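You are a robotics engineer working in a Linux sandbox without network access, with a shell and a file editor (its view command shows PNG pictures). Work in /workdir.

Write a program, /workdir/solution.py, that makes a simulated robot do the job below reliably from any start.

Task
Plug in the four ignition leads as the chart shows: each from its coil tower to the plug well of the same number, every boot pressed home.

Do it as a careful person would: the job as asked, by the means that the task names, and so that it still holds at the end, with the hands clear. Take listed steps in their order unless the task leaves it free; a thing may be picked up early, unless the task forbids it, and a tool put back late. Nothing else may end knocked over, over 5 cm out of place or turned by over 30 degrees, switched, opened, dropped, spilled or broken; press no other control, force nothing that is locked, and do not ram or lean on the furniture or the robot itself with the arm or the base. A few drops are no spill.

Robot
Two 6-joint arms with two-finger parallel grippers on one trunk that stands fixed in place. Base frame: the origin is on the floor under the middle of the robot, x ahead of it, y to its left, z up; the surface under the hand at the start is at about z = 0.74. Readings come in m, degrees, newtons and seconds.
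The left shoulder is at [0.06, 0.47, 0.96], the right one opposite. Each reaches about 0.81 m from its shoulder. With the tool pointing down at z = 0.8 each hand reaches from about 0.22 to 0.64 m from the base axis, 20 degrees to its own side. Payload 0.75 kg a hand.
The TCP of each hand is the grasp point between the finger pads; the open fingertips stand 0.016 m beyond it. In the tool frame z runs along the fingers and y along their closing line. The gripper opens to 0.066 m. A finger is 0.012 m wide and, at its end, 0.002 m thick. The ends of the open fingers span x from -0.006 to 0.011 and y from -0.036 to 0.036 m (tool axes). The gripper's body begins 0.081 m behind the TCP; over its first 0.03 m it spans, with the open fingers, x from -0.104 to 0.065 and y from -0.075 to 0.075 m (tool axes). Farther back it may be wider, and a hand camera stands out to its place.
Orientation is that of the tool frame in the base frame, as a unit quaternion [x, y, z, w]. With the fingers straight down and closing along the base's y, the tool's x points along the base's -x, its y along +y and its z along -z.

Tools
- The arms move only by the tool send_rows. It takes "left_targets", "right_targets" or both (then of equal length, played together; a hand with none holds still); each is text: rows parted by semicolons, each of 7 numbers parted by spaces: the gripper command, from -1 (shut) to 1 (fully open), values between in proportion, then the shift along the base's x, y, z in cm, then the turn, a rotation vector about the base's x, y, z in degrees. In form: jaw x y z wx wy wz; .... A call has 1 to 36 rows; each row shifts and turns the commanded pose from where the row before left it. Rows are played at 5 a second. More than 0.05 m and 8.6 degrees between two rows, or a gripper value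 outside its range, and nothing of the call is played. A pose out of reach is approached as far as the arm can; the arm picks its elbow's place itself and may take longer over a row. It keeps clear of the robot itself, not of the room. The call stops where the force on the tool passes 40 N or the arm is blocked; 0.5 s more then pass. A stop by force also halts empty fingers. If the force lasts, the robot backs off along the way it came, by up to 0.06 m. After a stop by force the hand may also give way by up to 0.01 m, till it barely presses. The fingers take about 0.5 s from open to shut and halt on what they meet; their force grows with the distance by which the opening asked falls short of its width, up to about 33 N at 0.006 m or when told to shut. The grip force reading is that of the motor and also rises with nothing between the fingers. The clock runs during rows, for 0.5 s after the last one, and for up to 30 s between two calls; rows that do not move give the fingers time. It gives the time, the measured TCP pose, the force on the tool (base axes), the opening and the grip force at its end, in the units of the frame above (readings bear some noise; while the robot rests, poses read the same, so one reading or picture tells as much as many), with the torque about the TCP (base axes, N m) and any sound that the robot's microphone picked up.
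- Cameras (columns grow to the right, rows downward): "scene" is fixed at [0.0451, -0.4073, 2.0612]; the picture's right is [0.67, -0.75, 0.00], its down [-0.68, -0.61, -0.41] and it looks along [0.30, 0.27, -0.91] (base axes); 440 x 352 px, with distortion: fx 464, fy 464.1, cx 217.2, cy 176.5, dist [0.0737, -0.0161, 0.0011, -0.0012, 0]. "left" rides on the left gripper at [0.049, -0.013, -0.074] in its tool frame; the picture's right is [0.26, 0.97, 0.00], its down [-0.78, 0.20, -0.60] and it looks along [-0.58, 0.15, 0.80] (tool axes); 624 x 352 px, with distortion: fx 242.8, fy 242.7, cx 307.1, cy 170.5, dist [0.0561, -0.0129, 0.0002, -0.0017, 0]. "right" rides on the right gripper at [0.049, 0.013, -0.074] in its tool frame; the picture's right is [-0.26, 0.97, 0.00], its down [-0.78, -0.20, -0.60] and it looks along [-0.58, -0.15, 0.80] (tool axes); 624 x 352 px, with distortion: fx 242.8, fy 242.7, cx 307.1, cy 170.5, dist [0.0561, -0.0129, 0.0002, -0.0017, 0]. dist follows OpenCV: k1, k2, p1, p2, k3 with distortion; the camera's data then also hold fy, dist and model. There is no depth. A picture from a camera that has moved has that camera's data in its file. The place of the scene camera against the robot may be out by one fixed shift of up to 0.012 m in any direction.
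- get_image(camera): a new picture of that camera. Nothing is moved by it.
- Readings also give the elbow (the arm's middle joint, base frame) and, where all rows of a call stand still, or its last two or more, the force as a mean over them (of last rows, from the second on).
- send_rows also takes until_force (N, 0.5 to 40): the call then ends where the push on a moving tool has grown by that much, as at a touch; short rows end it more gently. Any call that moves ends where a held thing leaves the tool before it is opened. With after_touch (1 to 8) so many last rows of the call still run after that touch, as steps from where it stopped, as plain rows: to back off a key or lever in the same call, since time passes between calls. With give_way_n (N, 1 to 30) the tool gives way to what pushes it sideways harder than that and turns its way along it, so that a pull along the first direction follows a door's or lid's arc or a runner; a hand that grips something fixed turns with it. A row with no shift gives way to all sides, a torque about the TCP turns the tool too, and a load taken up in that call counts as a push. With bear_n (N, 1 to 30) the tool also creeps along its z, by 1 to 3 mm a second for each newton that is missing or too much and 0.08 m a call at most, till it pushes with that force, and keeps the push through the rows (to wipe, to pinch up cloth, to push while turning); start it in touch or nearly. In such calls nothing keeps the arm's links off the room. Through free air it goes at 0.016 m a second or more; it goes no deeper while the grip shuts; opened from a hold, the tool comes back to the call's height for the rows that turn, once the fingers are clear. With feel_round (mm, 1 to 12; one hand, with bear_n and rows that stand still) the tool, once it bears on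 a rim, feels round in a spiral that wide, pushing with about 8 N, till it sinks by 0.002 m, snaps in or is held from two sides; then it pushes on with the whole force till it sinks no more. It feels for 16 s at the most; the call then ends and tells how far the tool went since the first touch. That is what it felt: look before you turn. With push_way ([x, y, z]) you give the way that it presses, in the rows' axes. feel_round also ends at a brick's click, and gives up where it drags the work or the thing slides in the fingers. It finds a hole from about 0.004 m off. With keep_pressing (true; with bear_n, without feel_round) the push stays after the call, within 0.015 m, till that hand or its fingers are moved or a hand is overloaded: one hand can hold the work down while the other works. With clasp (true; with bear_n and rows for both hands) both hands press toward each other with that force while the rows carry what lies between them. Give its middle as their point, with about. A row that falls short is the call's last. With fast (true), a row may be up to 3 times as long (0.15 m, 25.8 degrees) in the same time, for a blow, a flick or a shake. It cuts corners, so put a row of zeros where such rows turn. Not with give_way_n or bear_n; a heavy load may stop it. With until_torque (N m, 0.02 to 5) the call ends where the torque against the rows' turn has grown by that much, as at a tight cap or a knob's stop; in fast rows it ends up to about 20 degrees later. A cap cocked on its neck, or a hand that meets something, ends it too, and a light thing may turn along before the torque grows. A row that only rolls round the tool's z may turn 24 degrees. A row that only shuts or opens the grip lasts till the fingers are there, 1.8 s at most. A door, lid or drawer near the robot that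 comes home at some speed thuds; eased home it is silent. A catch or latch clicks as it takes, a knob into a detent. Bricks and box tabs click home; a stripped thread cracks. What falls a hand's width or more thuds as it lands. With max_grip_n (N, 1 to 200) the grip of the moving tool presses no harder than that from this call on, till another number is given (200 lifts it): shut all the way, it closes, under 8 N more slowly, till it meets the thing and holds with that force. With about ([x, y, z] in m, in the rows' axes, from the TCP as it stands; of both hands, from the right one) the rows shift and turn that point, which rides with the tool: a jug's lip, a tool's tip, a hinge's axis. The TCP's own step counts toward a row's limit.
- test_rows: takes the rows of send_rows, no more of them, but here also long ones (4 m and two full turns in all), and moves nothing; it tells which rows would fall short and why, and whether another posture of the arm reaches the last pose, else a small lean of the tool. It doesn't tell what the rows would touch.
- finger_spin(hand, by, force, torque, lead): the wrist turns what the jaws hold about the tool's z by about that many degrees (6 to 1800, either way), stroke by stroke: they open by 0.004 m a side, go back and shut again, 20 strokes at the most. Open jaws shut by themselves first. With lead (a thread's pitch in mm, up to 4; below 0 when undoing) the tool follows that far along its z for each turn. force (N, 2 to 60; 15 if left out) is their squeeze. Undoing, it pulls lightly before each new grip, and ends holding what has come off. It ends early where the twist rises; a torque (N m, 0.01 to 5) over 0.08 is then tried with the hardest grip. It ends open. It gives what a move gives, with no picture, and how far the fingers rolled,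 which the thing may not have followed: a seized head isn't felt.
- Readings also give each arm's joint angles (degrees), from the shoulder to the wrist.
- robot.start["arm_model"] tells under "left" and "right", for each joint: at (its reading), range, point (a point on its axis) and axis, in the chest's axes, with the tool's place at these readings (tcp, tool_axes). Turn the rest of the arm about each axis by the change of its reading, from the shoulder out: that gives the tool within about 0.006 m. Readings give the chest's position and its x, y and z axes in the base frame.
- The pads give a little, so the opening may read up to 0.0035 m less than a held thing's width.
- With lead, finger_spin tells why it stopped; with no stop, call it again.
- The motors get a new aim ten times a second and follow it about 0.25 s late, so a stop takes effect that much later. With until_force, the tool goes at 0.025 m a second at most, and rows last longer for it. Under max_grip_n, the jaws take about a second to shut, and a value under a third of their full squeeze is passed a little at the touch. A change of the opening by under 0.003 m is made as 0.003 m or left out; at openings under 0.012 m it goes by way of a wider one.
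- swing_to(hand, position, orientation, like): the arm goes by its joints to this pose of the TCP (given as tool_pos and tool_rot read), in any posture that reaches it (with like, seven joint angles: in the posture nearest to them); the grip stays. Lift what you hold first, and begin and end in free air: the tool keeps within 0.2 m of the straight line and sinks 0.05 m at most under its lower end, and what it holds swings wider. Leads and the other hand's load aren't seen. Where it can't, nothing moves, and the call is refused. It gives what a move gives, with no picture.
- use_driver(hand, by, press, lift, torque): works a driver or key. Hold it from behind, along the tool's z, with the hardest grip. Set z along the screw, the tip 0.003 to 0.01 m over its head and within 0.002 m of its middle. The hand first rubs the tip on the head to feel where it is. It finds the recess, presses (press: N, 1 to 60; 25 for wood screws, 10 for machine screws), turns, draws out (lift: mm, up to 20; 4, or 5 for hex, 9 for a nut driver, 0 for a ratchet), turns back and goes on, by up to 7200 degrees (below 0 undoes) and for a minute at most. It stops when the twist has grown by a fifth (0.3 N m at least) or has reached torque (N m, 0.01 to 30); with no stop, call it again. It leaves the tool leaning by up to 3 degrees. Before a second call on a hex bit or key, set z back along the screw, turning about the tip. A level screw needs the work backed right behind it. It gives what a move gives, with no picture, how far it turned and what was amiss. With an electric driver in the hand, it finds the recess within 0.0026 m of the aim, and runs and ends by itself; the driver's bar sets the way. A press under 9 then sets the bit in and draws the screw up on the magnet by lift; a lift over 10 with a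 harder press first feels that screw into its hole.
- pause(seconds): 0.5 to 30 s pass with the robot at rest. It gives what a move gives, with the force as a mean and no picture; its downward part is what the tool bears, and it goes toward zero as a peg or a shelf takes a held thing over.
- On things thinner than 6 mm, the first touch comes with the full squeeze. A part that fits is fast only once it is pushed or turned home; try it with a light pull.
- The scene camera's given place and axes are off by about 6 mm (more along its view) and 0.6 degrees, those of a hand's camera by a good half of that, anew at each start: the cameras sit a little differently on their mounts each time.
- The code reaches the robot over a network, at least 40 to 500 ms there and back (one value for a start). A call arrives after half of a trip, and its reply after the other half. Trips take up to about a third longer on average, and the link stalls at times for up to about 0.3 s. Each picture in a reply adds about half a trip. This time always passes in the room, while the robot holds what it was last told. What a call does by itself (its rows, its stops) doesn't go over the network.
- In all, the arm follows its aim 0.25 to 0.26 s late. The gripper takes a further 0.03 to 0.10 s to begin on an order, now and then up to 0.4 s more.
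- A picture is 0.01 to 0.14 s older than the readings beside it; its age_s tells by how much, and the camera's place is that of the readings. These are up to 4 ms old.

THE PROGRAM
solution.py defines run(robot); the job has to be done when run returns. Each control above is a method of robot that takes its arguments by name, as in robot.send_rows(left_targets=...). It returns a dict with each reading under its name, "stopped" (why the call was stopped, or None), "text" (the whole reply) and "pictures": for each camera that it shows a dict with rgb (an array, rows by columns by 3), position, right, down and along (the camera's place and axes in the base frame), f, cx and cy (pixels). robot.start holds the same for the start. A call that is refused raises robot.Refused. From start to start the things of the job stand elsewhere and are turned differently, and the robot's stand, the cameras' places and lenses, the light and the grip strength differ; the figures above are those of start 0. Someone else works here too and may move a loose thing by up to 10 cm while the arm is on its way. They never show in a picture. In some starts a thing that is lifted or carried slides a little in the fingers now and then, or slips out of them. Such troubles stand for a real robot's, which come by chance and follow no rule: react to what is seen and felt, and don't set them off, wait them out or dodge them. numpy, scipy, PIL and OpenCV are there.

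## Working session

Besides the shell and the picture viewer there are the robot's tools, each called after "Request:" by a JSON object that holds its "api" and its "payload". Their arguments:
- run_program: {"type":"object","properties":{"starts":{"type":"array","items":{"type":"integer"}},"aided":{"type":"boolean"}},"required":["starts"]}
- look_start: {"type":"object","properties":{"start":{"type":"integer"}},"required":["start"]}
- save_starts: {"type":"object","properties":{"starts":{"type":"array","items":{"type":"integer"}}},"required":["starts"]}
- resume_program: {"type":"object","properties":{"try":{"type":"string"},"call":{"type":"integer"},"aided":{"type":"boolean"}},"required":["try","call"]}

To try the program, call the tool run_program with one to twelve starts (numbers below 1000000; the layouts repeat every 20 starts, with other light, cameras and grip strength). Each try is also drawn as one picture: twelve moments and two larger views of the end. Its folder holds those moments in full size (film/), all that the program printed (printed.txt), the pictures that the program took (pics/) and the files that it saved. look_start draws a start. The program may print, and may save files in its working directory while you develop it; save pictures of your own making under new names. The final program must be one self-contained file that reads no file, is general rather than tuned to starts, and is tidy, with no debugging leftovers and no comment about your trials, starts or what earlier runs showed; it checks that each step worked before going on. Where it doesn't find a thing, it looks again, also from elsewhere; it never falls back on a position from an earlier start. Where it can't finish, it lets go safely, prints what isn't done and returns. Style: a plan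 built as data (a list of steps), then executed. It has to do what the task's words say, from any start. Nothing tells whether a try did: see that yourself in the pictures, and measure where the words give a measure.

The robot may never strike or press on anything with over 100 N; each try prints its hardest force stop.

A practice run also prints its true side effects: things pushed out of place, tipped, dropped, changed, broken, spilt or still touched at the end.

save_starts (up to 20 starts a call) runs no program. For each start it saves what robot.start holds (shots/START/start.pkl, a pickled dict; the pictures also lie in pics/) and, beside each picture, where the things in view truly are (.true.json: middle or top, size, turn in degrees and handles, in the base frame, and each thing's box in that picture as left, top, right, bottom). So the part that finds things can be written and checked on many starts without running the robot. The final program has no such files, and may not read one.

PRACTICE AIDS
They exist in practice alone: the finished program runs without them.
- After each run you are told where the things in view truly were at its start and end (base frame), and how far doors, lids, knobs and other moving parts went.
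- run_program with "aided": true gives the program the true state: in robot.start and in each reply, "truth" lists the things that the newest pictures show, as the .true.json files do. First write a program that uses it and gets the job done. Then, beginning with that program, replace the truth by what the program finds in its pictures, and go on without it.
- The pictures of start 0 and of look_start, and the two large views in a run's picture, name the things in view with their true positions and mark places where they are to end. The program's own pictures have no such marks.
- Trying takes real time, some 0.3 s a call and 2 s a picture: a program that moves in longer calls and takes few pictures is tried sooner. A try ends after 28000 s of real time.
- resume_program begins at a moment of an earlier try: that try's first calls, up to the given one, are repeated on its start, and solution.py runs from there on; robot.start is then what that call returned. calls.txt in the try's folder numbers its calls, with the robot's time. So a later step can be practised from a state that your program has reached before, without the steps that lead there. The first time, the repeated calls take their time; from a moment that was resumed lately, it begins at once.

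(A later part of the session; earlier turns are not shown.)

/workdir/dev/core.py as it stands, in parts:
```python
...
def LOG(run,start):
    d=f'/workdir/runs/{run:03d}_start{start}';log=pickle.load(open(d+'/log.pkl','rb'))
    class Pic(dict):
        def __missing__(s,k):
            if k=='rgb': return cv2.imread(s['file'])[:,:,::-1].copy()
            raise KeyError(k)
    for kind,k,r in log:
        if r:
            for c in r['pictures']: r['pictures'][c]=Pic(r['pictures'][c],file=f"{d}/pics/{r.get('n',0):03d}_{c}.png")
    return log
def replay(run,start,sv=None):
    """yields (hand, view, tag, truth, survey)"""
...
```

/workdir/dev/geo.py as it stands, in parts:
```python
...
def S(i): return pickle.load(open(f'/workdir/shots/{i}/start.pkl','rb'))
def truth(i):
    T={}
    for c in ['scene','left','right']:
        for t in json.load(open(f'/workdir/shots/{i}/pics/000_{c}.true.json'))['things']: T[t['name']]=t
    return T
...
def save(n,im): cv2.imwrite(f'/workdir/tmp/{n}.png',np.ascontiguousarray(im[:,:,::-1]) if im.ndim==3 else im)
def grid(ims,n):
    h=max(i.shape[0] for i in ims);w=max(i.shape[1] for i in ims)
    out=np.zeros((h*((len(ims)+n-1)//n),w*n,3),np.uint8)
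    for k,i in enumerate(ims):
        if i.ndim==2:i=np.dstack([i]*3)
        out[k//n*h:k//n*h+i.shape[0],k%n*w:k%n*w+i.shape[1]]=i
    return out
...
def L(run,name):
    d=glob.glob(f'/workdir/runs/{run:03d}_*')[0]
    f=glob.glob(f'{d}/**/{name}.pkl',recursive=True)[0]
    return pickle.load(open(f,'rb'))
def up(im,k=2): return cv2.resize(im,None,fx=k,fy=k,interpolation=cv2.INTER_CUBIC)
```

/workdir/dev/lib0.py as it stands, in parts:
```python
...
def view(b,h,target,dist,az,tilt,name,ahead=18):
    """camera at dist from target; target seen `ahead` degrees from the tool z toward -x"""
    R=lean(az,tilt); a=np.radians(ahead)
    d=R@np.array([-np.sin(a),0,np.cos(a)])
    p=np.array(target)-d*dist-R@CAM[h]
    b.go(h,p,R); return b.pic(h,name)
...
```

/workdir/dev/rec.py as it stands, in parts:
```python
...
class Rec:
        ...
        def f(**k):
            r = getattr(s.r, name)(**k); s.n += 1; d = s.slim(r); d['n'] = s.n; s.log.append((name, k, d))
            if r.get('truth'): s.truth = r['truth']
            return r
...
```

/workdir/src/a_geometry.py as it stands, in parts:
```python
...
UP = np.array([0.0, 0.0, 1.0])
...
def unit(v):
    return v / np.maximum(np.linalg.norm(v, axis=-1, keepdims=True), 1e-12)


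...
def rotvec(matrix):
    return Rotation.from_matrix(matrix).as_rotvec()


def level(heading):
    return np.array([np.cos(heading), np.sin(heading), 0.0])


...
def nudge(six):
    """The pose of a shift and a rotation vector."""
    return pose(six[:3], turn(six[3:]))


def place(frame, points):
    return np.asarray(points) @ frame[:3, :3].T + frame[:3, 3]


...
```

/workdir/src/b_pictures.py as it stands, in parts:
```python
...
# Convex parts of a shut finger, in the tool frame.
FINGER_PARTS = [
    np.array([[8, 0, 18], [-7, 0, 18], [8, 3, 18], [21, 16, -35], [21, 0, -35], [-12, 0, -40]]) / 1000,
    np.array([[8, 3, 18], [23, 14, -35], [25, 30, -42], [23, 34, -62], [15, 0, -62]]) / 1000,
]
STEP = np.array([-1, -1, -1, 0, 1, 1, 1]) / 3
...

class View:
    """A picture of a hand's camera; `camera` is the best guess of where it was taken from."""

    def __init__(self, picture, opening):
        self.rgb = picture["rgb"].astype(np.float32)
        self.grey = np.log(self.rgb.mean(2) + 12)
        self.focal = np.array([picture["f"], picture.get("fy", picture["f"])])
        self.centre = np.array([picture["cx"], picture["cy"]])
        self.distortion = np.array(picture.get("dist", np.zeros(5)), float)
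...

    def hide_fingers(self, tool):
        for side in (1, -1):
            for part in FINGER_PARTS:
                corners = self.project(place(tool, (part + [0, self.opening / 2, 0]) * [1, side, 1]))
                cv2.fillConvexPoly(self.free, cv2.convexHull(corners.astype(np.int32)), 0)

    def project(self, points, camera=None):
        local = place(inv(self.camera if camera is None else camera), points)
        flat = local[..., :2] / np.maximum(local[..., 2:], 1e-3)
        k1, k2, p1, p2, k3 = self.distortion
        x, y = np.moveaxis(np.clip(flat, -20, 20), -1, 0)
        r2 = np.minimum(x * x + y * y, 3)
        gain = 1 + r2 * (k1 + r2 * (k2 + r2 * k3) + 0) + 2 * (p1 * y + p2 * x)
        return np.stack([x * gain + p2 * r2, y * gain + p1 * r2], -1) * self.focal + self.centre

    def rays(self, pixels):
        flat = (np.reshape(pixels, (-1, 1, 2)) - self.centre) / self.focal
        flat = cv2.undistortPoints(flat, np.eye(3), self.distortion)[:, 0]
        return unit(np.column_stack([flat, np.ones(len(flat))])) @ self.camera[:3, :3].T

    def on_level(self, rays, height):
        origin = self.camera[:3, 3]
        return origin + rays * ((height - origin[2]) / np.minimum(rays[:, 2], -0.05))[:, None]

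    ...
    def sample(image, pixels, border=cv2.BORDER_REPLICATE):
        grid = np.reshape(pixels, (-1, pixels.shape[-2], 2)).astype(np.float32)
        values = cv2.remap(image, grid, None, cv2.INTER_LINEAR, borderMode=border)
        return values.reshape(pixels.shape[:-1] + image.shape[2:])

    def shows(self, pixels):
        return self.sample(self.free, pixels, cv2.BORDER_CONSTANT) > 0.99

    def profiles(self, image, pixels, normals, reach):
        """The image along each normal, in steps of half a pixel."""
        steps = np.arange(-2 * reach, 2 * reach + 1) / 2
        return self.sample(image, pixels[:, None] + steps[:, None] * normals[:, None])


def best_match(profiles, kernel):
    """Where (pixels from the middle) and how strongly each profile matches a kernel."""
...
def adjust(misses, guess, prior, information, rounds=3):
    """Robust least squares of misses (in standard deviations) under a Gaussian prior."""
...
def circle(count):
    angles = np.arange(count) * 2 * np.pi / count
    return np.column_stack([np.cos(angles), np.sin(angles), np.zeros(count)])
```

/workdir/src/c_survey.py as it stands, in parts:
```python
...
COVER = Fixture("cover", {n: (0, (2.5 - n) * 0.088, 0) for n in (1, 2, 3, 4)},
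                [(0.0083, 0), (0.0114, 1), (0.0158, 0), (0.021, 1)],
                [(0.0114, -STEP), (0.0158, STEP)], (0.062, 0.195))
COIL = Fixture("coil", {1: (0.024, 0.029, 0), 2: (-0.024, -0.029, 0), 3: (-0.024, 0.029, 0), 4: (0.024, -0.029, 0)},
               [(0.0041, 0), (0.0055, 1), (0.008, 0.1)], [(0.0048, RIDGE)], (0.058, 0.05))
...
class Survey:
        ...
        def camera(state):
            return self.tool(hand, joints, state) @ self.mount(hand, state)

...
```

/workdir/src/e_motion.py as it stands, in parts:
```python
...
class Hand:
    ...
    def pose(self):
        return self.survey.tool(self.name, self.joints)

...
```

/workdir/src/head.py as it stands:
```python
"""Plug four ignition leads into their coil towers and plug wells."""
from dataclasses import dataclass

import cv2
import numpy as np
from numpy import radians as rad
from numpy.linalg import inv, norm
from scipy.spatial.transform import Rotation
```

```bash
cd /workdir; cat runs/011_*/printed.txt | cut -c1-150
```

```text
left all [6.  6.6 2.1 1.4 1.4 1.6 2.5 1.7 1.7] xyz [-0.9  1.4 -0.3] rot [-0.1 -0.1 -0. ]
left all [4.8 0.9 4.4 4.8 0.7 1.8 0.8 0.3 2.7] xyz [1.8 0.8 1.8] rot [0.1 0.6 0.1]
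left all [4.7 1.9 3.3 3.  1.8 1.4 2.5 2.6 2.1] xyz [ 0.   2.1 -0.5] rot [-0.  -0.2 -0.1]
left three [5.6 1.1 2.1 2.3 2.6 2.4 2.  2.2 1.9] xyz [-1.7 -0.2 -0.8] rot [-0.4 -0.3 -0.2]
left three [4.3 4.8 0.8 0.8 0.8 1.6 2.1 2.7 1. ] xyz [-0.8  0.2 -0.6] rot [-0.1  0.  -0.3]
left three [3.  1.  1.  2.  2.8 0.4 0.4 1.5 1.7] xyz [ 0.5  1.5 -0.7] rot [-0.1 -0.2 -0.6]
left kick [5.1 2.  3.3 2.5 1.6 2.  2.3 1.4 0.7] xyz [ 0.2 -0.7  0. ] rot [ 0.   0.  -0.5]
left kick [6.4 1.5 0.8 1.  1.8 1.1 2.6 3.7 2.6] xyz [ 0.5 -0.2  2.5] rot [-0.1  0.  -0.3]
left kick [3.9 1.2 1.  1.1 0.5 2.8 3.4 1.  1.9] xyz [-0.8  0.4 -1.7] rot [ 0.  -0.3 -0.2]
right all [2.9 1.8 0.3 0.6 0.5 0.8 2.4 1.2 0.7] xyz [-0.6  0.3 -0. ] rot [ 0.2 -0.  -0. ]
right all [3.8 4.5 3.5 1.2 1.3 1.4 3.2 1.6 1.6] xyz [0.4 1.  1.2] rot [-0.1  0.2  0. ]
right all [3.8 0.8 0.7 2.3 2.9 1.8 2.1 2.1 1.1] xyz [ 0.3 -0.5  1. ] rot [ 0.1 -0.1  0.3]
right three [5.4 1.2 2.  3.4 4.  4.5 4.6 4.7 0.8] xyz [-0.5  0.1  0.7] rot [ 0.3  0.3 -0. ]
right three [5.4 0.8 1.8 3.5 4.  3.1 3.  2.4 2.8] xyz [ 0.6 -0.5  2.7] rot [ 0.3  0.4 -0.1]
right three [1.2 2.9 3.3 4.6 3.7 2.9 2.3 1.3 2.9] xyz [-2.1  0.7 -1.8] rot [-0.  -0.1 -0.4]
right kick [6.  1.7 1.3 1.9 1.4 1.5 2.3 1.4 1.6] xyz [ 1.2 -0.2  1.1] rot [ 0.5  0.4 -0.2]
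right kick [6.4 1.9 1.8 1.9 2.1 2.  0.9 0.4 0.5] xyz [ 0.4 -0.   0.3] rot [0.1 0.1 0.3]
right kick [4.4 1.4 0.9 0.4 0.4 0.6 1.7 3.  1.2] xyz [-0.8  0.6  0.5] rot [ 0.4  0.5 -0.1]
right all [7.2 2.  0.7 0.9 0.9 0.9 2.8 2.9 2.4] xyz [1.4 0.1 1.9] rot [-0.1  0.6  0.4]
right all [5.9 1.5 1.2 1.3 1.3 1.2 1.1 1.5 1.4] xyz [ 0.8 -0.  -1.1] rot [-0.4  0.3  0.2]
right all [6.2 0.7 2.4 2.5 2.  1.9 0.7 1.9 1.4] xyz [-0.  -1.4 -0. ] rot [0.1 0.1 0.1]
right three [6.5 1.6 0.8 1.  2.  2.1 1.8 1.6 1.6] xyz [0.6 0.5 1.5] rot [ 0.2  0.5 -0.1]
right three [3.9 2.  1.4 2.3 2.3 2.2 2.  1.9 1.3] xyz [-0.3 -0.1  1.3] rot [ 0.3  0.3 -0.4]
right three [5.7 1.6 1.2 1.1 1.  1.  1.4 1.1 1.4] xyz [-0.7 -0.9  0.8] rot [ 0.6  0.1 -0.4]
right kick [5.  3.6 1.7 1.5 1.5 1.3 1.  1.  0.8] xyz [-0.2  0.5 -0.6] rot [ 0.3  0.2 -0.2]
right kick [6.7 0.8 0.9 1.1 1.1 1.1 1.1 0.2 0.8] xyz [-0.3 -0.2 -0.7] rot [0.5 0.  0.3]
right kick [5.4 1.2 0.9 1.1 0.9 1.8 0.5 1.9 0.9] xyz [-0.4 -0.2 -0.8] rot [ 0.2  0.2 -0.1]
left all [5.  4.3 3.5 2.  2.4 2.3 1.1 0.7 1. ] xyz [-0.8  0.1 -0.4] rot [-0.1 -0.1  0.3]
left all [6.5 3.4 4.6 3.4 2.4 1.6 1.5 1.5 1.9] xyz [-0.7  0.6 -1.7] rot [ 0.  -0.1  0. ]
left all [4.7 0.9 1.  3.  4.9 2.8 2.1 1.5 1.1] xyz [-0.1  1.   0.2] rot [0. 0. 0.]
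left three [2.9 2.1 3.5 1.2 0.4 0.7 0.7 0.8 0.9] xyz [0.4 0.5 0.6] rot [ 0.1 -0.2 -0.7]
left three [5.8 3.8 2.8 1.6 1.6 1.7 1.8 1.8 1.7] xyz [0.  1.  1.4] rot [ 0.1  0.  -0.1]
left three [3.1 4.5 1.3 0.2 0.5 0.6 0.5 0.5 0.6] xyz [-0.   0.6  0.2] rot [ 0.3 -0.1 -0.4]
left kick [2.2 1.6 2.9 1.  1.1 1.1 1.  1.8 1.2] xyz [-0.2 -0.4  1.1] rot [-0.1  0.  -0.4]
left kick [5.6 2.  1.4 2.3 0.9 1.  1.6 1.8 1.1] xyz [-0.  -0.1  1.1] rot [ 0.1 -0.1 -0.1]
left kick [2.5 1.  0.7 0.8 0.8 0.7 0.7 0.7 0.6] xyz [-0.1 -0.6  0.3] rot [ 0.2  0.  -0.4]
right all [6.5 1.4 0.8 1.1 4.1 5.4 5.4 3.2 2.6] xyz [0.6 0.6 2.4] rot [-0.3  0.   0. ]
right all [2.8 1.7 1.5 1.7 1.7 2.1 3.2 5.8 3.7] xyz [ 1.9 -0.5  3.1] rot [0.  0.7 0. ]
right all [3.2 0.9 2.6 2.2 2.1 2.2 1.6 1.8 0.7] xyz [-0.4 -0.5  0.3] rot [-0.   0.2 -0.3]
right three [5.1 2.2 1.9 3.1 1.7 1.5 1.4 2.1 2.3] xyz [1.  0.5 1.9] rot [-0.   0.5 -0. ]
right three [3.7 1.4 0.7 0.6 0.9 1.2 1.5 2.2 2. ] xyz [ 1.1 -0.5  1.5] rot [ 0.2  0.5 -0.2]
right three [3.2 1.1 2.2 2.6 3.5 2.8 2.8 2.4 2.5] xyz [0.6 0.7 2.3] rot [0.1 0.5 0.1]
right kick [4.3 0.9 0.5 2.  1.6 0.5 0.7 0.8 0.9] xyz [-0.2  0.7  0.6] rot [ 0.2  0.1 -0.1]
right kick [3.5 0.5 1.5 0.6 1.4 2.3 1.1 1.3 2. ] xyz [ 1.  -0.   1.7] rot [ 0.1  0.5 -0.4]
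right kick [3.1 1.8 1.2 1.8 1.7 0.5 0.6 0.6 0.6] xyz [ 0.4 -0.2  0.4] rot [ 0.3  0.2 -0.1]
right all [6.  0.9 0.6 1.4 2.1 2.1 2.1 2.1 1.9] xyz [0.6 0.8 1.7] rot [-0.2  0.1  0.1]
right all [5.6 1.4 0.9 1.3 2.1 2.  0.5 1.3 1.3] xyz [-1.1 -0.2  0.7] rot [-0.   0.2  0.2]
right all [7.8 1.9 2.  1.5 1.7 3.1 3.1 2.9 2.9] xyz [1.6 1.2 2.1] rot [-0.3  0.3 -0. ]
right three [3.  0.5 0.7 0.7 0.4 0.4 0.3 0.3 0.3] xyz [-0.  -0.  -0.3] rot [ 0.1  0.2 -0.2]
right three [5.2 1.4 1.6 1.1 0.8 2.  2.4 2.4 1.5] xyz [1.1 0.9 0.5] rot [-0.1  0.5  0.1]
right three [6.4 2.  2.  1.9 2.1 2.1 2.2 2.4 2.5] xyz [-0.2  1.6  1.9] rot [ 0.2  0.8 -0.3]
right kick [6.3 2.6 1.5 1.7 1.3 1.7 1.1 1.4 1.4] xyz [0.9 0.7 0.7] rot [0.  0.4 0.1]
right kick [5.1 1.3 1.1 2.4 0.8 0.7 1.2 1.6 1.2] xyz [-0.3  0.8  0.9] rot [ 0.1  0.2 -0.2]
right kick [3.4 1.6 0.6 0.5 0.5 0.5 0.5 0.5 0.5] xyz [0.  0.2 0.5] rot [0.1 0.4 0. ]
```

```bash
cd /workdir/dev; cat > m2.py <<'E'
from core import *
ims=[]
for i in range(0,20):
  for h in ['left','right'][i%2:i%2+1]:
    im=S(i)['pictures'][h]['rgb'][:170].astype(np.float32)
    im=cv2.GaussianBlur(im,None,.7)
    l=np.log(im+8);a=l[...,0]-l[...,1];b=l[...,2]-l[...,1]
    H,_,_=np.histogram2d(-b.ravel(),a.ravel(),bins=[150,190],range=[[-1,2],[-1.6,2.2]])
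    g=np.clip(np.log1p(H)*55,0,255).astype(np.uint8);g=np.dstack([g]*3)
    g[50,:,0]=120;g[:,80,0]=120;g[100,:,2]=120;g[:,130,2]=120;g[:,30,2]=120
    ims.append(g)
save('a',grid(ims,5))
E
python m2.py
```

```text
(no output)
```

View /workdir/tmp/a.png

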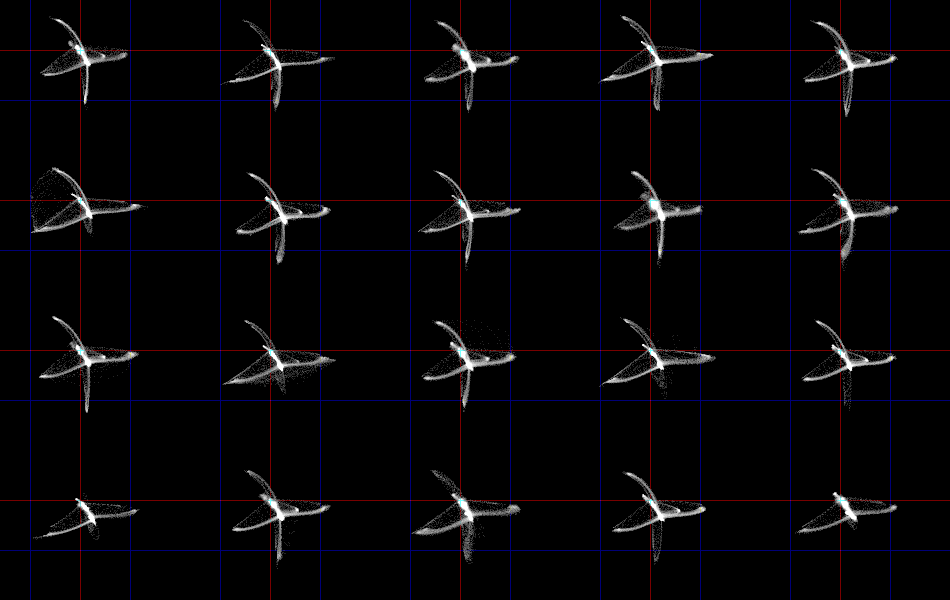

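```bash
cd /workdir/dev; python -c "
from core import *
ims=[]
for h,v,tag,T,sv in replay(10,0):
    if tag in('red long 0.03','yellow short 0.03','green short 0.03','blue long 0.03'):
        T={t['name']:t for t in T};c=T[' '.join(tag.split()[:2])+' boot']['centre'];u=v.project(np.array(c)).astype(int);print(tag,u)
        x=np.clip(u[0]-60,0,500);y=np.clip(u[1]-100,0,150);ims.append(up(v.rgb[y:y+200,x:x+120].astype(np.uint8),3))
p=L(6,'p4_right')['rgb'];ims.append(up(p[40:240,245:365],3))
save('a',grid(ims[-4:],4))
"
```

```text
[ WARN:0@0.545] global loadsave.cpp:275 findDecoder imread_('/workdir/runs/010_start0/pics/005_left.png'): can't open/read file: check file path/integrity
Traceback (most recent call last):
  File "<string>", line 4, in <module>
    for h,v,tag,T,sv in replay(10,0):
                        ~~~~~~^^^^^^
  File "/workdir/dev/core.py", line 28, in replay
    h=k['camera'];v=View(r['pictures'][h],last[h+'_gripper_width']);v.rings=sv.register(h,v);v.n=r['n'];v.last=last
                    ~~~~^^^^^^^^^^^^^^^^^^^^^^^^^^^^^^^^^^^^^^^^^^^
  File "b_pictures.py", line 16, in __init__
    def __missing__(s,k):
               ^^^^^^^^^^
  File "/workdir/dev/core.py", line 17, in __missing__
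    if k=='rgb': return cv2.imread(s['file'])[:,:,::-1].copy()
                        ~~~~~~~~~~~~~~~~~~~~~^^^^^^^^^^
TypeError: 'NoneType' object is not subscriptable
```

View /workdir/tmp/a.png

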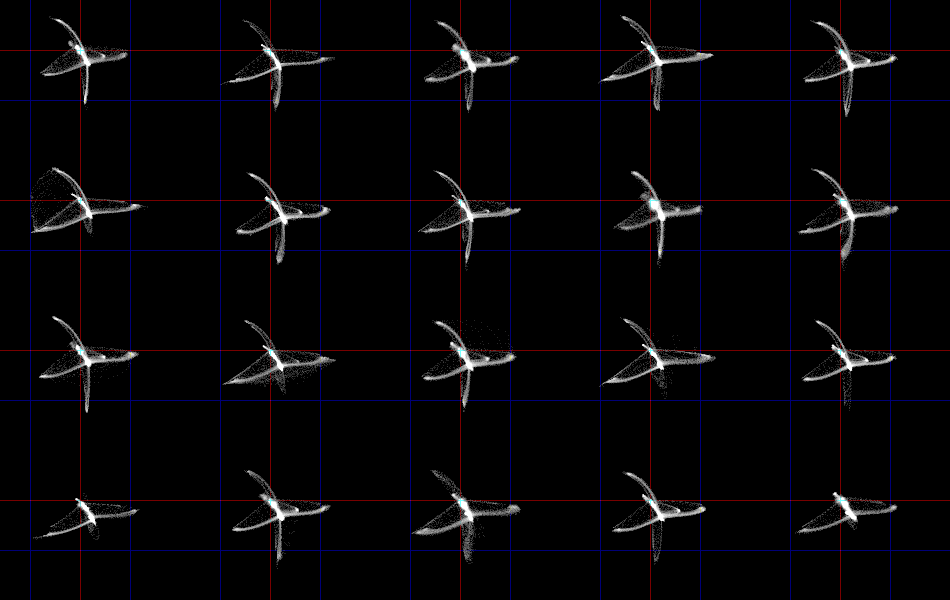

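```bash
cd /workdir; ls runs/010_start0/pics | grep png | tr '\n' ' '; echo; grep -c get_image runs/010_start0/calls.txt; head -12 runs/010_start0/calls.txt
```

```text
000_left.png 000_right.png 000_scene.png 003_left.png 006_left.png 008_left.png 011_left.png 013_left.png 016_left.png 018_left.png 021_left.png 024_left.png 026_left.png 028_left.png 031_left.png 033_left.png 035_left.png 038_left.png 040_left.png 044_right.png 047_right.png 049_right.png 052_right.png 054_right.png 057_right.png 059_right.png 062_right.png 064_right.png 066_right.png 069_right.png 071_right.png 073_right.png 076_right.png 078_right.png 
31
1 2.6 s send_rows
2 4.7 s send_rows
3 4.8 s get_image
4 7.7 s send_rows
5 7.8 s get_image
6 11.7 s send_rows
7 11.8 s get_image
8 13.9 s send_rows
9 14.0 s get_image
10 16.3 s send_rows
11 16.5 s get_image
12 18.9 s send_rows
```

```bash
cd /workdir/dev; python - <<'E'
s=open('core.py').read()
s=s.replace('''    for kind,k,r in log:
        if r:
            for c in r['pictures']: r['pictures'][c]=Pic(r['pictures'][c],file=f"{d}/pics/{r.get('n',0):03d}_{c}.png")
''','''    files=[(f,json.load(open(f))) for f in sorted(glob.glob(d+'/pics/*.json')) if 'true' not in f];at={}
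    for kind,k,r in log:
        if r:
            for c,p in r['pictures'].items():
                i=next((i for i,(f,j) in enumerate(files) if i>at.get(c,-1) and f.endswith(c+'.json') and np.allclose(j['position'],p['position'],atol=1e-6) and j.get('age_s')==p.get('age_s')),None)
                if i is not None: at[c]=i
                r['pictures'][c]=Pic(p,file=files[i][0][:-4]+'png' if i is not None else None)
''')
open('core.py','w').write(s)
E
python -c "
from core import *
ims=[]
for h,v,tag,T,sv in replay(10,0):
    if tag in('red long 0.03','yellow short 0.03','green short 0.03','blue long 0.03'):
        T={t['name']:t for t in T};c=T[' '.join(tag.split()[:2])+' boot']['centre'];u=v.project(np.array(c)).astype(int);print(tag,u)
        x=np.clip(u[0]-60,0,500);y=np.clip(u[1]-100,0,150);ims.append(up(v.rgb[y:y+200,x:x+120].astype(np.uint8),3))
p=L(6,'p4_right')['rgb'];ims.append(up(p[40:240,245:365],3))
save('a',grid(ims[-4:],4))
"
```

```text
red long 0.03 [242  19]
blue long 0.03 [239  20]
green short 0.03 [320 148]
yellow short 0.03 [327 144]
```

View /workdir/tmp/a.png

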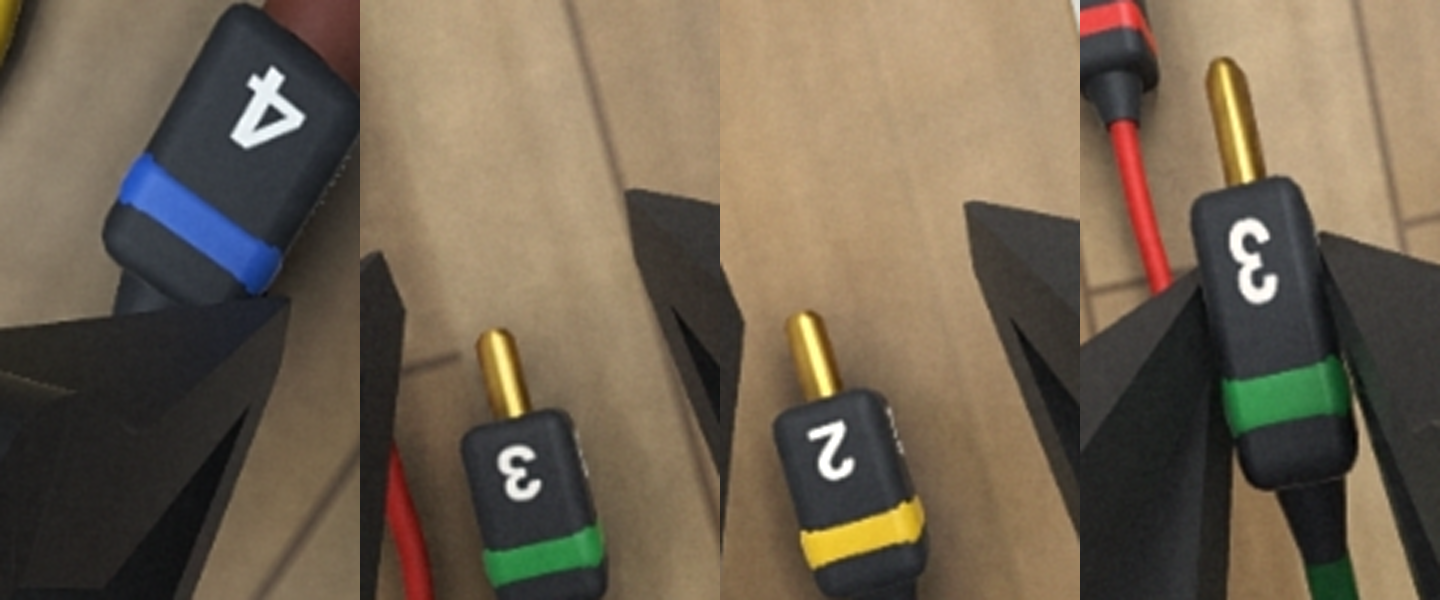

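```bash
cd /workdir; cat > src/d_boots.py <<'E'
# ---------------------------------------------------------------- boots
# A boot's frame lies in the middle of its square body, with z towards the end that is plugged in.


def revolved(*profile):
    return np.vstack([circle(16) * radius + UP * z for z, radius in profile]) / 1000


def rounded_box(half_sizes, radius):
    angles = np.linspace(0, np.pi / 2, 4)
    octant = np.array([level(a) * np.cos(b) + UP * np.sin(b) for a in angles for b in angles])
    corner = np.array(half_sizes) - radius + radius * octant
    return np.vstack([corner * signs for signs in product((1, -1), repeat=3)]) / 1000


def dots(towards, across, along):
    return np.array(list(product([towards], across, along))) / 1000


BOOT_HALF = 0.0102
BODY = rounded_box((10, 10, 17), 3.5)
CONE = revolved((-17, 6.2), (-29, 3.8))
BAND_EDGES = (-0.0105, -0.0045)


@dataclass(eq=False)
class Kind:
    """What sets a long boot apart from a short one."""

    name: str
    fixture: Fixture
    nose: np.ndarray  # points on the part that goes into the socket
    nose_dots: np.ndarray
    nose_colour: str

    @property
    def tip(self):
        return UP * self.nose[:, 2].max()


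LONG = Kind("long", COVER, revolved((17, 7.75), (55.5, 7.75), (57, 6.3)), dots(7, (-3, 3), (24, 34, 44, 52)), "stem")
SHORT = Kind("short", COIL, revolved((17, 3.6), (30.4, 3.6), (32.2, 3.1), (33.5, 1.8), (34, 0)),
             dots(3, (-1, 1), (23, 27, 31)), "brass")


@dataclass(eq=False)
class Boot:
    number: int
    colour: str
    kind: Kind
    frame: np.ndarray = None  # where it was last seen

    def __str__(self):
        return f"{self.kind.name} boot {self.number} ({self.colour})"


def likeness(view, boot, centres, axes):
    """How much the picture looks like this boot at each of many places, from 0 to 1."""
    across = unit(np.cross(axes, view.camera[:3, 3] - centres))
    frames = np.stack([np.cross(across, axes), across, axes], 1)

    def share(colour, points, hidden=0.35):
        pixels = view.project(centres[:, None] + points @ frames)
        return np.where(view.shows(pixels), view.sample(view.colours[colour], pixels), hidden).mean(1)

    band = share(boot.colour, dots(9, (-4, 0, 4), (-8.5, -6.5)), 0)
    body = share("dark", np.vstack([dots(9, (-4.5, 4.5), (-13.5, -1.5, 14.5)), dots(4, [0], (-22, -26))]))
    cable = share(boot.colour, dots(2, [0], (-32, -35)))
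    beside = share(boot.colour, dots(0, (-17, 17), [-7.5]), 0)
    nose = share(boot.kind.nose_colour, boot.kind.nose_dots, 0.1)
    beyond = share(boot.kind.nose_colour, dots(0, [0], [5]) + boot.kind.tip, 0)
    return band * body**2 * nose * (0.6 + 0.4 * cable) * (1 - 0.8 * beside) * (1 - 0.2 * beyond)


def frame_along(centre, axis, up=UP):
    across = unit(np.cross(axis, up))
    return pose(centre, np.column_stack([np.cross(across, axis), across, axis]))


def search_boot(view, boot, table, rises=(0,), tilts=(0,)):
    """The likeliest frame of a boot whose colour band is some patch of its colour, and its likeness."""
    mask = (view.colours[boot.colour] * view.free > 0.5).astype(np.uint8)
    _, _, stats, middles = cv2.connectedComponentsWithStats(mask)
    axes = np.array([level(h) * np.cos(t) - UP * np.sin(t) for h in rad(range(0, 360, 6)) for t in rad(tilts)])
    best = None, 0.0
    for area, ray in zip(stats[1:, cv2.CC_STAT_AREA], view.rays(middles)[1:]):
        for rise in rises:
            band = view.on_level(ray[None], table + 0.018 + rise)[0]
            scale = view.focal[0] / max((band - view.camera[:3, 3]) @ view.camera[:3, 2], 1e-3)
            if 2e-5 < area / scale**2 < 4e-4 and scale > 450:
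                centres = band + 0.008 * unit(ray - axes * (axes @ ray)[:, None]) + 0.0075 * axes
                scores = likeness(view, boot, centres, axes) - rise - 0.05 * abs(axes[:, 2])
                if scores.max() > best[1]:
                    best = frame_along(centres[scores.argmax()], axes[scores.argmax()]), scores.max()
    return best


def search_near(view, boot, frame, spread):
    """The likeliest frame of a boot within about `spread` (a shift and a turn) of a given one."""
    draws = np.random.default_rng(0).normal(size=(3, 1500, 6))
    for shrink, draw in zip((1, 0.5, 0.25), draws):
        changes = draw * spread * shrink
        axes = Rotation.from_rotvec(changes[:, 3:]).apply(UP) @ frame[:3, :3].T
        scores = likeness(view, boot, place(frame, changes[:, :3]), axes)
        good = np.argsort(scores - 0.01 * (draw**2).sum(1))[-30:]
        frame = frame @ nudge(changes[good].mean(0))
    return frame, scores[good].mean()


def boot_edges(view, boot, frame, squash):
    """Points of a boot's visible edges, their outward normals in the picture, and what rises across them."""
    size = np.array([1, squash, 1])
    parts = [(BODY, "value"), (CONE, "value"), (boot.kind.nose, boot.kind.nose_colour)]
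    hulls, edges = [], []
    for points, _ in parts:
        pixels = view.project(place(frame, points * size)).astype(np.float32)
        order = cv2.convexHull(pixels, returnPoints=False)[:, 0]
        hulls.append((points[order], pixels[order]))
    for (points, pixels), (_, feature) in zip(hulls, parts):
        sides = np.roll(pixels, -1, 0) - pixels
        lengths = norm(sides, axis=1)
        marks = np.arange(0, lengths.sum() - 0.1, max(2, lengths.sum() / 60))
        side = np.searchsorted(lengths.cumsum(), marks, "right")
        part = 1 - ((lengths.cumsum()[side] - marks) / lengths[side])[:, None]
        spots = pixels[side] + part * sides[side]
        clear = [all(other is pixels or cv2.pointPolygonTest(other, spot.tolist(), True) < -1.5 for _, other in hulls)
                 for spot in spots]
        on_edge = points[side] + part * (np.roll(points, -1, 0) - points)[side]
        edges.append((on_edge[clear], (unit(sides[side])[:, ::-1] * [1, -1])[clear], feature))
    eye = place(inv(frame), view.camera[:3, 3])
    for face in circle(4):
        if unit(eye - face * BOOT_HALF * size) @ face > 0.3:
            for z, outwards in zip(BAND_EDGES, (1, -1)):
                points = face * BOOT_HALF + np.cross(face, UP) * np.linspace(-0.006, 0.006, 7)[:, None] + UP * z
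                pixels = view.project(place(frame, points * size))
                normal = unit(pixels[-1] - pixels[0])[::-1] * [1, -1]
                inwards = view.project(place(frame, points[0] * size + UP * 0.001 * outwards)) - pixels[0]
                edges.append((points, np.tile(normal * np.sign(normal @ inwards), (7, 1)), "value"))
    return [edge for edge in edges if len(edge[0])]


def fit_boot(view, boot, frame, prior, spread, squash=1.0, hints=lambda frame: []):
    """Fit a boot's edges to a picture from a first `frame`, given its expected one and the spread of that.

    `hints` gives further misses of a frame. Gives the frame and the share of edges that were found.
    """
    change = inv(prior) @ frame
    guess, expected = np.r_[change[:3, 3], rotvec(change[:3, :3]), squash], np.r_[np.zeros(6), squash]
    information = np.diag(1 / np.r_[spread, 0.005 if squash > 0.99 else 0.1] ** 2)

    def project(state, points):
        return view.project(place(prior @ nudge(state[:6]), points * [1, state[6], 1]))

    for reach, noise in ((8, 2.0), (6, 1.2), (4, 0.8), (4, 0.6)):
        edges = boot_edges(view, boot, prior @ nudge(guess[:6]), guess[6])
        found = [best_match(view.profiles(view.features[feature], project(guess, points), normals, reach), STEP)
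                 for points, normals, feature in edges]
        offsets, strengths = np.hstack(found)
        points, normals = (np.vstack([edge[k] for edge in edges]) for k in (0, 1))
        pixels = project(guess, points)
        shown = view.shows(pixels)
        weights = np.clip(strengths / 0.1 - 0.5, 0, 1) * shown / noise

        def misses(state):
            across = ((project(state, points) - pixels) * normals).sum(1)
            return np.r_[(across - offsets) * weights, hints(prior @ nudge(state[:6]))]

        guess, covariance = adjust(misses, guess, expected, information, 2)
    agreed = (weights > 0) & (abs(offsets) < 1.2)
    fit_boot.last = guess, covariance, pixels, offsets, agreed, shown
    return prior @ nudge(guess[:6]), agreed.sum() / max(shown.sum(), 40)

E
python - <<'E'
s=open('/workdir/src/b_pictures.py').read()
s=s.replace('''    def hide_fingers(self, tool):''','''    @cached_property
    def colours(self):
        """For each colour, how much each pixel is of it, from 0 to 1."""
        red, green, blue = np.moveaxis(np.log(cv2.GaussianBlur(self.rgb, None, 0.6) + 8), 2, 0)
        a, b = red - green, blue - green
        return {
            "red": ramp(a + b, 0.35, 0.6) * ramp(a, 0.45, 0.7),
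            "yellow": ramp(-b, 0.55, 0.8) * ramp(a, -0.25, -0.1) * ramp(a, 0.55, 0.4),
            "green": ramp(-a, 0.2, 0.45) * ramp(-b, 0.0, 0.2),
            "blue": ramp(b, 0.2, 0.42) * ramp(-a, 0.1, 0.3),
            "stem": ramp(a + b, 0.08, 0.22) * ramp(a, 0.2, 0.35) * ramp(a, 1.05, 0.85),
            "brass": ramp(-b, 0.42, 0.65) * ramp(a, -0.1, 0.05),
            "dark": ramp(self.rgb.max(2), 125, 85) * ramp(np.hypot(a, b), 0.55, 0.3),
        }

    @cached_property
    def features(self):
        """Pictures that get brighter from a boot's body, stem or pin to what lies behind."""
        red, green, blue = np.moveaxis(self.rgb, 2, 0)
        return {"value": self.rgb.max(2) / 150, "stem": (2 * green - red - blue) / 80,
                "brass": np.log((blue + 12) / (green + 12)) * 0.7}

    def hide_fingers(self, tool):''')
s=s.replace('''class View:''','''def ramp(values, zero, one):
    return np.clip((values - zero) / (one - zero), 0, 1)


class View:''')
s=s.replace("r2 * k3) + 0)","r2 * k3))")
s=s.replace('''FINGER_PARTS = [
    np.array([[8, 0, 18], [-7, 0, 18], [8, 3, 18], [21, 16, -35], [21, 0, -35], [-12, 0, -40]]) / 1000,
    np.array([[8, 3, 18], [23, 14, -35], [25, 30, -42], [23, 34, -62], [15, 0, -62]]) / 1000,
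]''','''FINGER_PARTS = [
    np.array([[8, 1.5, 18], [-7, 1.5, 18], [8, 3, 18], [21, 16, -35], [21, 3, -35], [-12, 3, -40]]) / 1000,
    np.array([[8, 3, 18], [23, 14, -35], [25, 30, -42], [23, 34, -62], [15, 5, -62]]) / 1000,
]''')
open('/workdir/src/b_pictures.py','w').write(s)
s=open('/workdir/src/head.py').read()
s=s.replace("from dataclasses import dataclass\n","from dataclasses import dataclass\nfrom functools import cached_property\nfrom itertools import product\n")
open('/workdir/src/head.py','w').write(s)
E
cat >> dev/core.py <<'E'
NUM={'red':1,'yellow':2,'green':3,'blue':4}
def true_frame(T,c,kind):
    T={t['name']:t for t in T} if isinstance(T,list) else T
    if f'{c} {kind.name} boot' not in T or f'{c} ignition lead' not in T: return None
    m=np.array(T[f'{c} {kind.name} boot']['centre']);e=np.array(T[f'{c} ignition lead']['corners'][0 if kind is LONG else 1]);a=unit(m-e)
    return frame_along(m-a*(kind.tip[2]-.029)/2,a,UP if abs(a[2])<.9 else np.array([1.,0,0]))
def draw_fit(v,k=3,w=130,h=200):
    g,cov,px,off,ok,shown=fit_boot.last;c=np.clip(px,[0,0],[623,351]);c=(c.min(0)+c.max(0))/2
    x=int(np.clip(c[0]-w/2,0,624-w));y=int(np.clip(c[1]-h/2,0,352-h));im=up(v.rgb[y:y+h,x:x+w].astype(np.uint8),k)
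    for u,o,s in zip(px,ok,shown):
        cv2.circle(im,tuple(np.round(((u-[x,y]+.5)*k-.5)*16).astype(int).tolist()),14,(0,255,255) if o else (255,0,255) if s else (90,90,90),-1,cv2.LINE_AA,4)
    return im
E
cat > dev/t3.py <<'E'
from core import *
ims=[]
for st in (0,1):
  TT=truth(st)
  for h,v,tag,T,sv in replay(10,st):
    for c in NUM:
      for kind in (LONG,SHORT):
        b=Boot(NUM[c],c,kind);t0=time.time();F,s=search_boot(v,b,sv.table);tf=true_frame(TT,c,kind)
        vis=v.shows(v.project(place(tf,[[0,0,-.0075],[0,0,.03]]))).all() and norm(tf[:3,3]-v.camera[:3,3])<.45
        if s<.12:
            if vis: print(st,tag,b,'MISSED',round(s,2))
            continue
        if not tag.startswith(f'{c} {kind.name}'):
            e=norm(F[:3,3]-tf[:3,3])
            if e>.012 or s<.4: print(st,tag,b,round(s,2),round(e*1000),vis)
            continue
        G,q=fit_boot(v,b,F,F,np.r_[[.008]*3,rad([15,15,20])]);g,cov=fit_boot.last[:2]
        print(st,tag,round(s,2),round(q,2),((G-tf)[:3,3]*1000).round(1),'axis',np.degrees(np.cross(tf[:3,2],G[:3,2])).round(1),'roll',np.degrees(g[5]).round(),'sd',(np.sqrt(np.diag(cov))[:6]*[1e3,1e3,1e3,57,57,57]).round(1),round(time.time()-t0,2))
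        ims.append(draw_fit(v,2))
save('a',grid(ims[:10],5))
E
cd dev; python t3.py
```

```text
0 s long boot 1 (red) 0.37 5 True
0 over long boot 3 (green) 0.35 14 False
0 over long boot 4 (blue) 0.21 13 False
0 over long boot 1 (red) 0.75 12 True
0 over long boot 3 (green) 0.95 15 True
0 red long 0.09 0.41 0.9 [11.5  5.3  2.4] axis [-4.1  0.   0.9] roll -1.0 sd [1.2 0.1 0.2 0.2 1.4 1. ] 0.04
0 green long 0.09 0.38 0.73 [13.1  6.6  7.2] axis [-6.4  0.2  2.8] roll -13.0 sd [1.4 0.1 0.2 0.3 1.2 1.6] 0.02
0 green long 0.09 long boot 4 (blue) 0.19 15 True
0 green long 0.03 0.16 0.22 [12.9  7.2 -2.4] axis [ -0.4   0.  -15.6] roll -4.0 sd [0.8 0.1 0.2 0.3 1.6 1.3] 0.02
0 blue long 0.09 long boot 3 (green) 0.77 13 True
0 blue long 0.09 0.34 0.86 [12.9  6.3 -0.4] axis [ 2.7 -0.1  1.5] roll -3.0 sd [1.6 0.2 0.4 0.4 2.6 1.3] 0.02
0 blue long 0.03 long boot 3 (green) 0.21 12 False
0 yellow long 0.09 0.33 0.9 [10.2  5.7  0.3] axis [ 0.7  0.  -0.3] roll 0.0 sd [1.5 0.2 0.4 0.3 2.2 1.1] 0.02
0 yellow long 0.09 long boot 3 (green) 0.12 11 False
0 yellow long 0.03 long boot 4 (blue) 0.21 18 False
0 s short boot 1 (red) MISSED 0.05
0 over short boot 3 (green) 0.36 42 False
0 over long boot 4 (blue) MISSED 0.0
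0 over short boot 1 (red) 0.47 45 False
0 over short boot 2 (yellow) 0.15 54 False
0 over short boot 3 (green) 0.4 39 True
0 over short boot 4 (blue) 0.41 37 True
0 over long boot 1 (red) 0.17 581 False
0 over short boot 1 (red) 0.16 58 True
0 over short boot 2 (yellow) 0.25 65 True
0 over short boot 3 (green) 0.21 49 True
0 over long boot 4 (blue) 0.28 51 True
0 over short boot 4 (blue) 0.39 46 True
0 red short 0.09 0.54 0.9 [16.7 36.7 -1.1] axis [-1.7  0.   2. ] roll 1.0 sd [0.9 0.1 0.1 0.2 0.8 1.1] 0.03
0 red short 0.09 short boot 3 (green) 0.36 36 True
0 red short 0.03 0.61 0.89 [16.9 34.4 -4.1] axis [-2.5  0.   1.9] roll -0.0 sd [0.4 0.1 0.1 0.1 0.5 0.9] 0.03
0 red short 0.03 short boot 2 (yellow) MISSED 0.01
0 red short 0.03 short boot 3 (green) MISSED 0.0
0 green short 0.09 short boot 1 (red) 0.16 43 True
0 green short 0.09 short boot 2 (yellow) 0.27 42 False
0 green short 0.09 0.42 0.92 [ 9.3 35.8 -2.6] axis [-2.1  0.1  2.9] roll -1.0 sd [0.9 0.1 0.2 0.2 0.8 1.1] 0.03
0 green short 0.03 short boot 1 (red) 0.31 43 False
0 green short 0.03 0.47 0.88 [10.1 33.2 -5.1] axis [-2.7  0.1  2.7] roll -1.0 sd [0.4 0.1 0.1 0.1 0.5 0.8] 0.03
0 green short 0.03 short boot 4 (blue) MISSED 0.0
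0 blue short 0.09 short boot 1 (red) MISSED 0.04
0 blue short 0.09 short boot 2 (yellow) 0.52 37 True
0 blue short 0.09 0.68 0.9 [10.7 31.4 -1.6] axis [-2.7  0.   1.4] roll -1.0 sd [0.8 0.1 0.1 0.2 0.8 1. ] 0.03
0 blue short 0.03 short boot 1 (red) 0.24 38 True
0 blue short 0.03 short boot 2 (yellow) 0.23 36 False
0 blue short 0.03 0.68 0.88 [11.3 29.3 -3.4] axis [-3.   0.   1.2] roll 1.0 sd [0.4 0.1 0.1 0.1 0.5 0.8] 0.02
0 yellow short 0.09 0.67 0.91 [16.5 29.8  0.3] axis [-2.8 -0.1  1.9] roll 1.0 sd [0.8 0.1 0.1 0.2 0.8 1.1] 0.03
0 yellow short 0.09 short boot 3 (green) MISSED 0.0
0 yellow short 0.09 short boot 4 (blue) 0.63 32 True
0 yellow short 0.03 0.7 0.87 [17.1 28.1 -1.9] axis [-3.  -0.1  1.7] roll -1.0 sd [0.4 0.1 0.1 0.1 0.5 0.9] 0.03
0 yellow short 0.03 short boot 4 (blue) MISSED 0.0
1 yellow long 0.03 long boot 3 (green) 0.44 13 True
1 s short boot 2 (yellow) MISSED 0.04
1 over short boot 2 (yellow) 0.29 14 False
1 over long boot 4 (blue) 0.28 5 False
1 red short 0.09 0.73 0.91 [-5.4 -3.7  2.2] axis [-4.9 -0.  -1.3] roll 0.0 sd [0.7 0.1 0.1 0.2 0.8 1.1] 0.03
1 red short 0.03 0.7 0.9 [-5.8 -3.3  0.2] axis [-4.1 -0.  -1. ] roll 0.0 sd [0.3 0.1 0.1 0.1 0.5 0.7] 0.03
1 green short 0.09 short boot 2 (yellow) 0.25 16 False
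1 green short 0.09 0.85 0.9 [-5.4 -3.8  1.9] axis [-5.1 -0.4  0.8] roll -0.0 sd [0.8 0.1 0.1 0.2 0.8 1.2] 0.03
1 green short 0.03 0.81 0.86 [-5.7 -3.4 -0.4] axis [-4.7 -0.3  1.1] roll -1.0 sd [0.3 0.1 0.1 0.1 0.5 0.8] 0.03
1 blue short 0.09 short boot 2 (yellow) 0.38 14 False
1 blue short 0.09 0.89 0.9 [-5.5 -2.9  2.1] axis [-5.1 -0.2  0.4] roll -1.0 sd [0.7 0.1 0.1 0.2 0.7 1.1] 0.02
1 blue short 0.03 short boot 3 (green) 0.23 5 True
1 blue short 0.03 0.94 0.89 [-6.  -2.7  0.3] axis [-4.6 -0.2  0.6] roll -0.0 sd [0.3 0.1 0.1 0.1 0.5 0.8] 0.03
1 yellow short 0.09 0.77 0.89 [-5.3 -3.6  1.2] axis [-7.2 -1.   0.2] roll -1.0 sd [0.7 0.1 0.1 0.2 0.7 1.1] 0.03
1 yellow short 0.03 0.86 0.89 [-5.5 -3.2 -0.4] axis [-6.3 -0.9  0.3] roll -1.0 sd [0.3 0.1 0.1 0.1 0.5 0.8] 0.03
```

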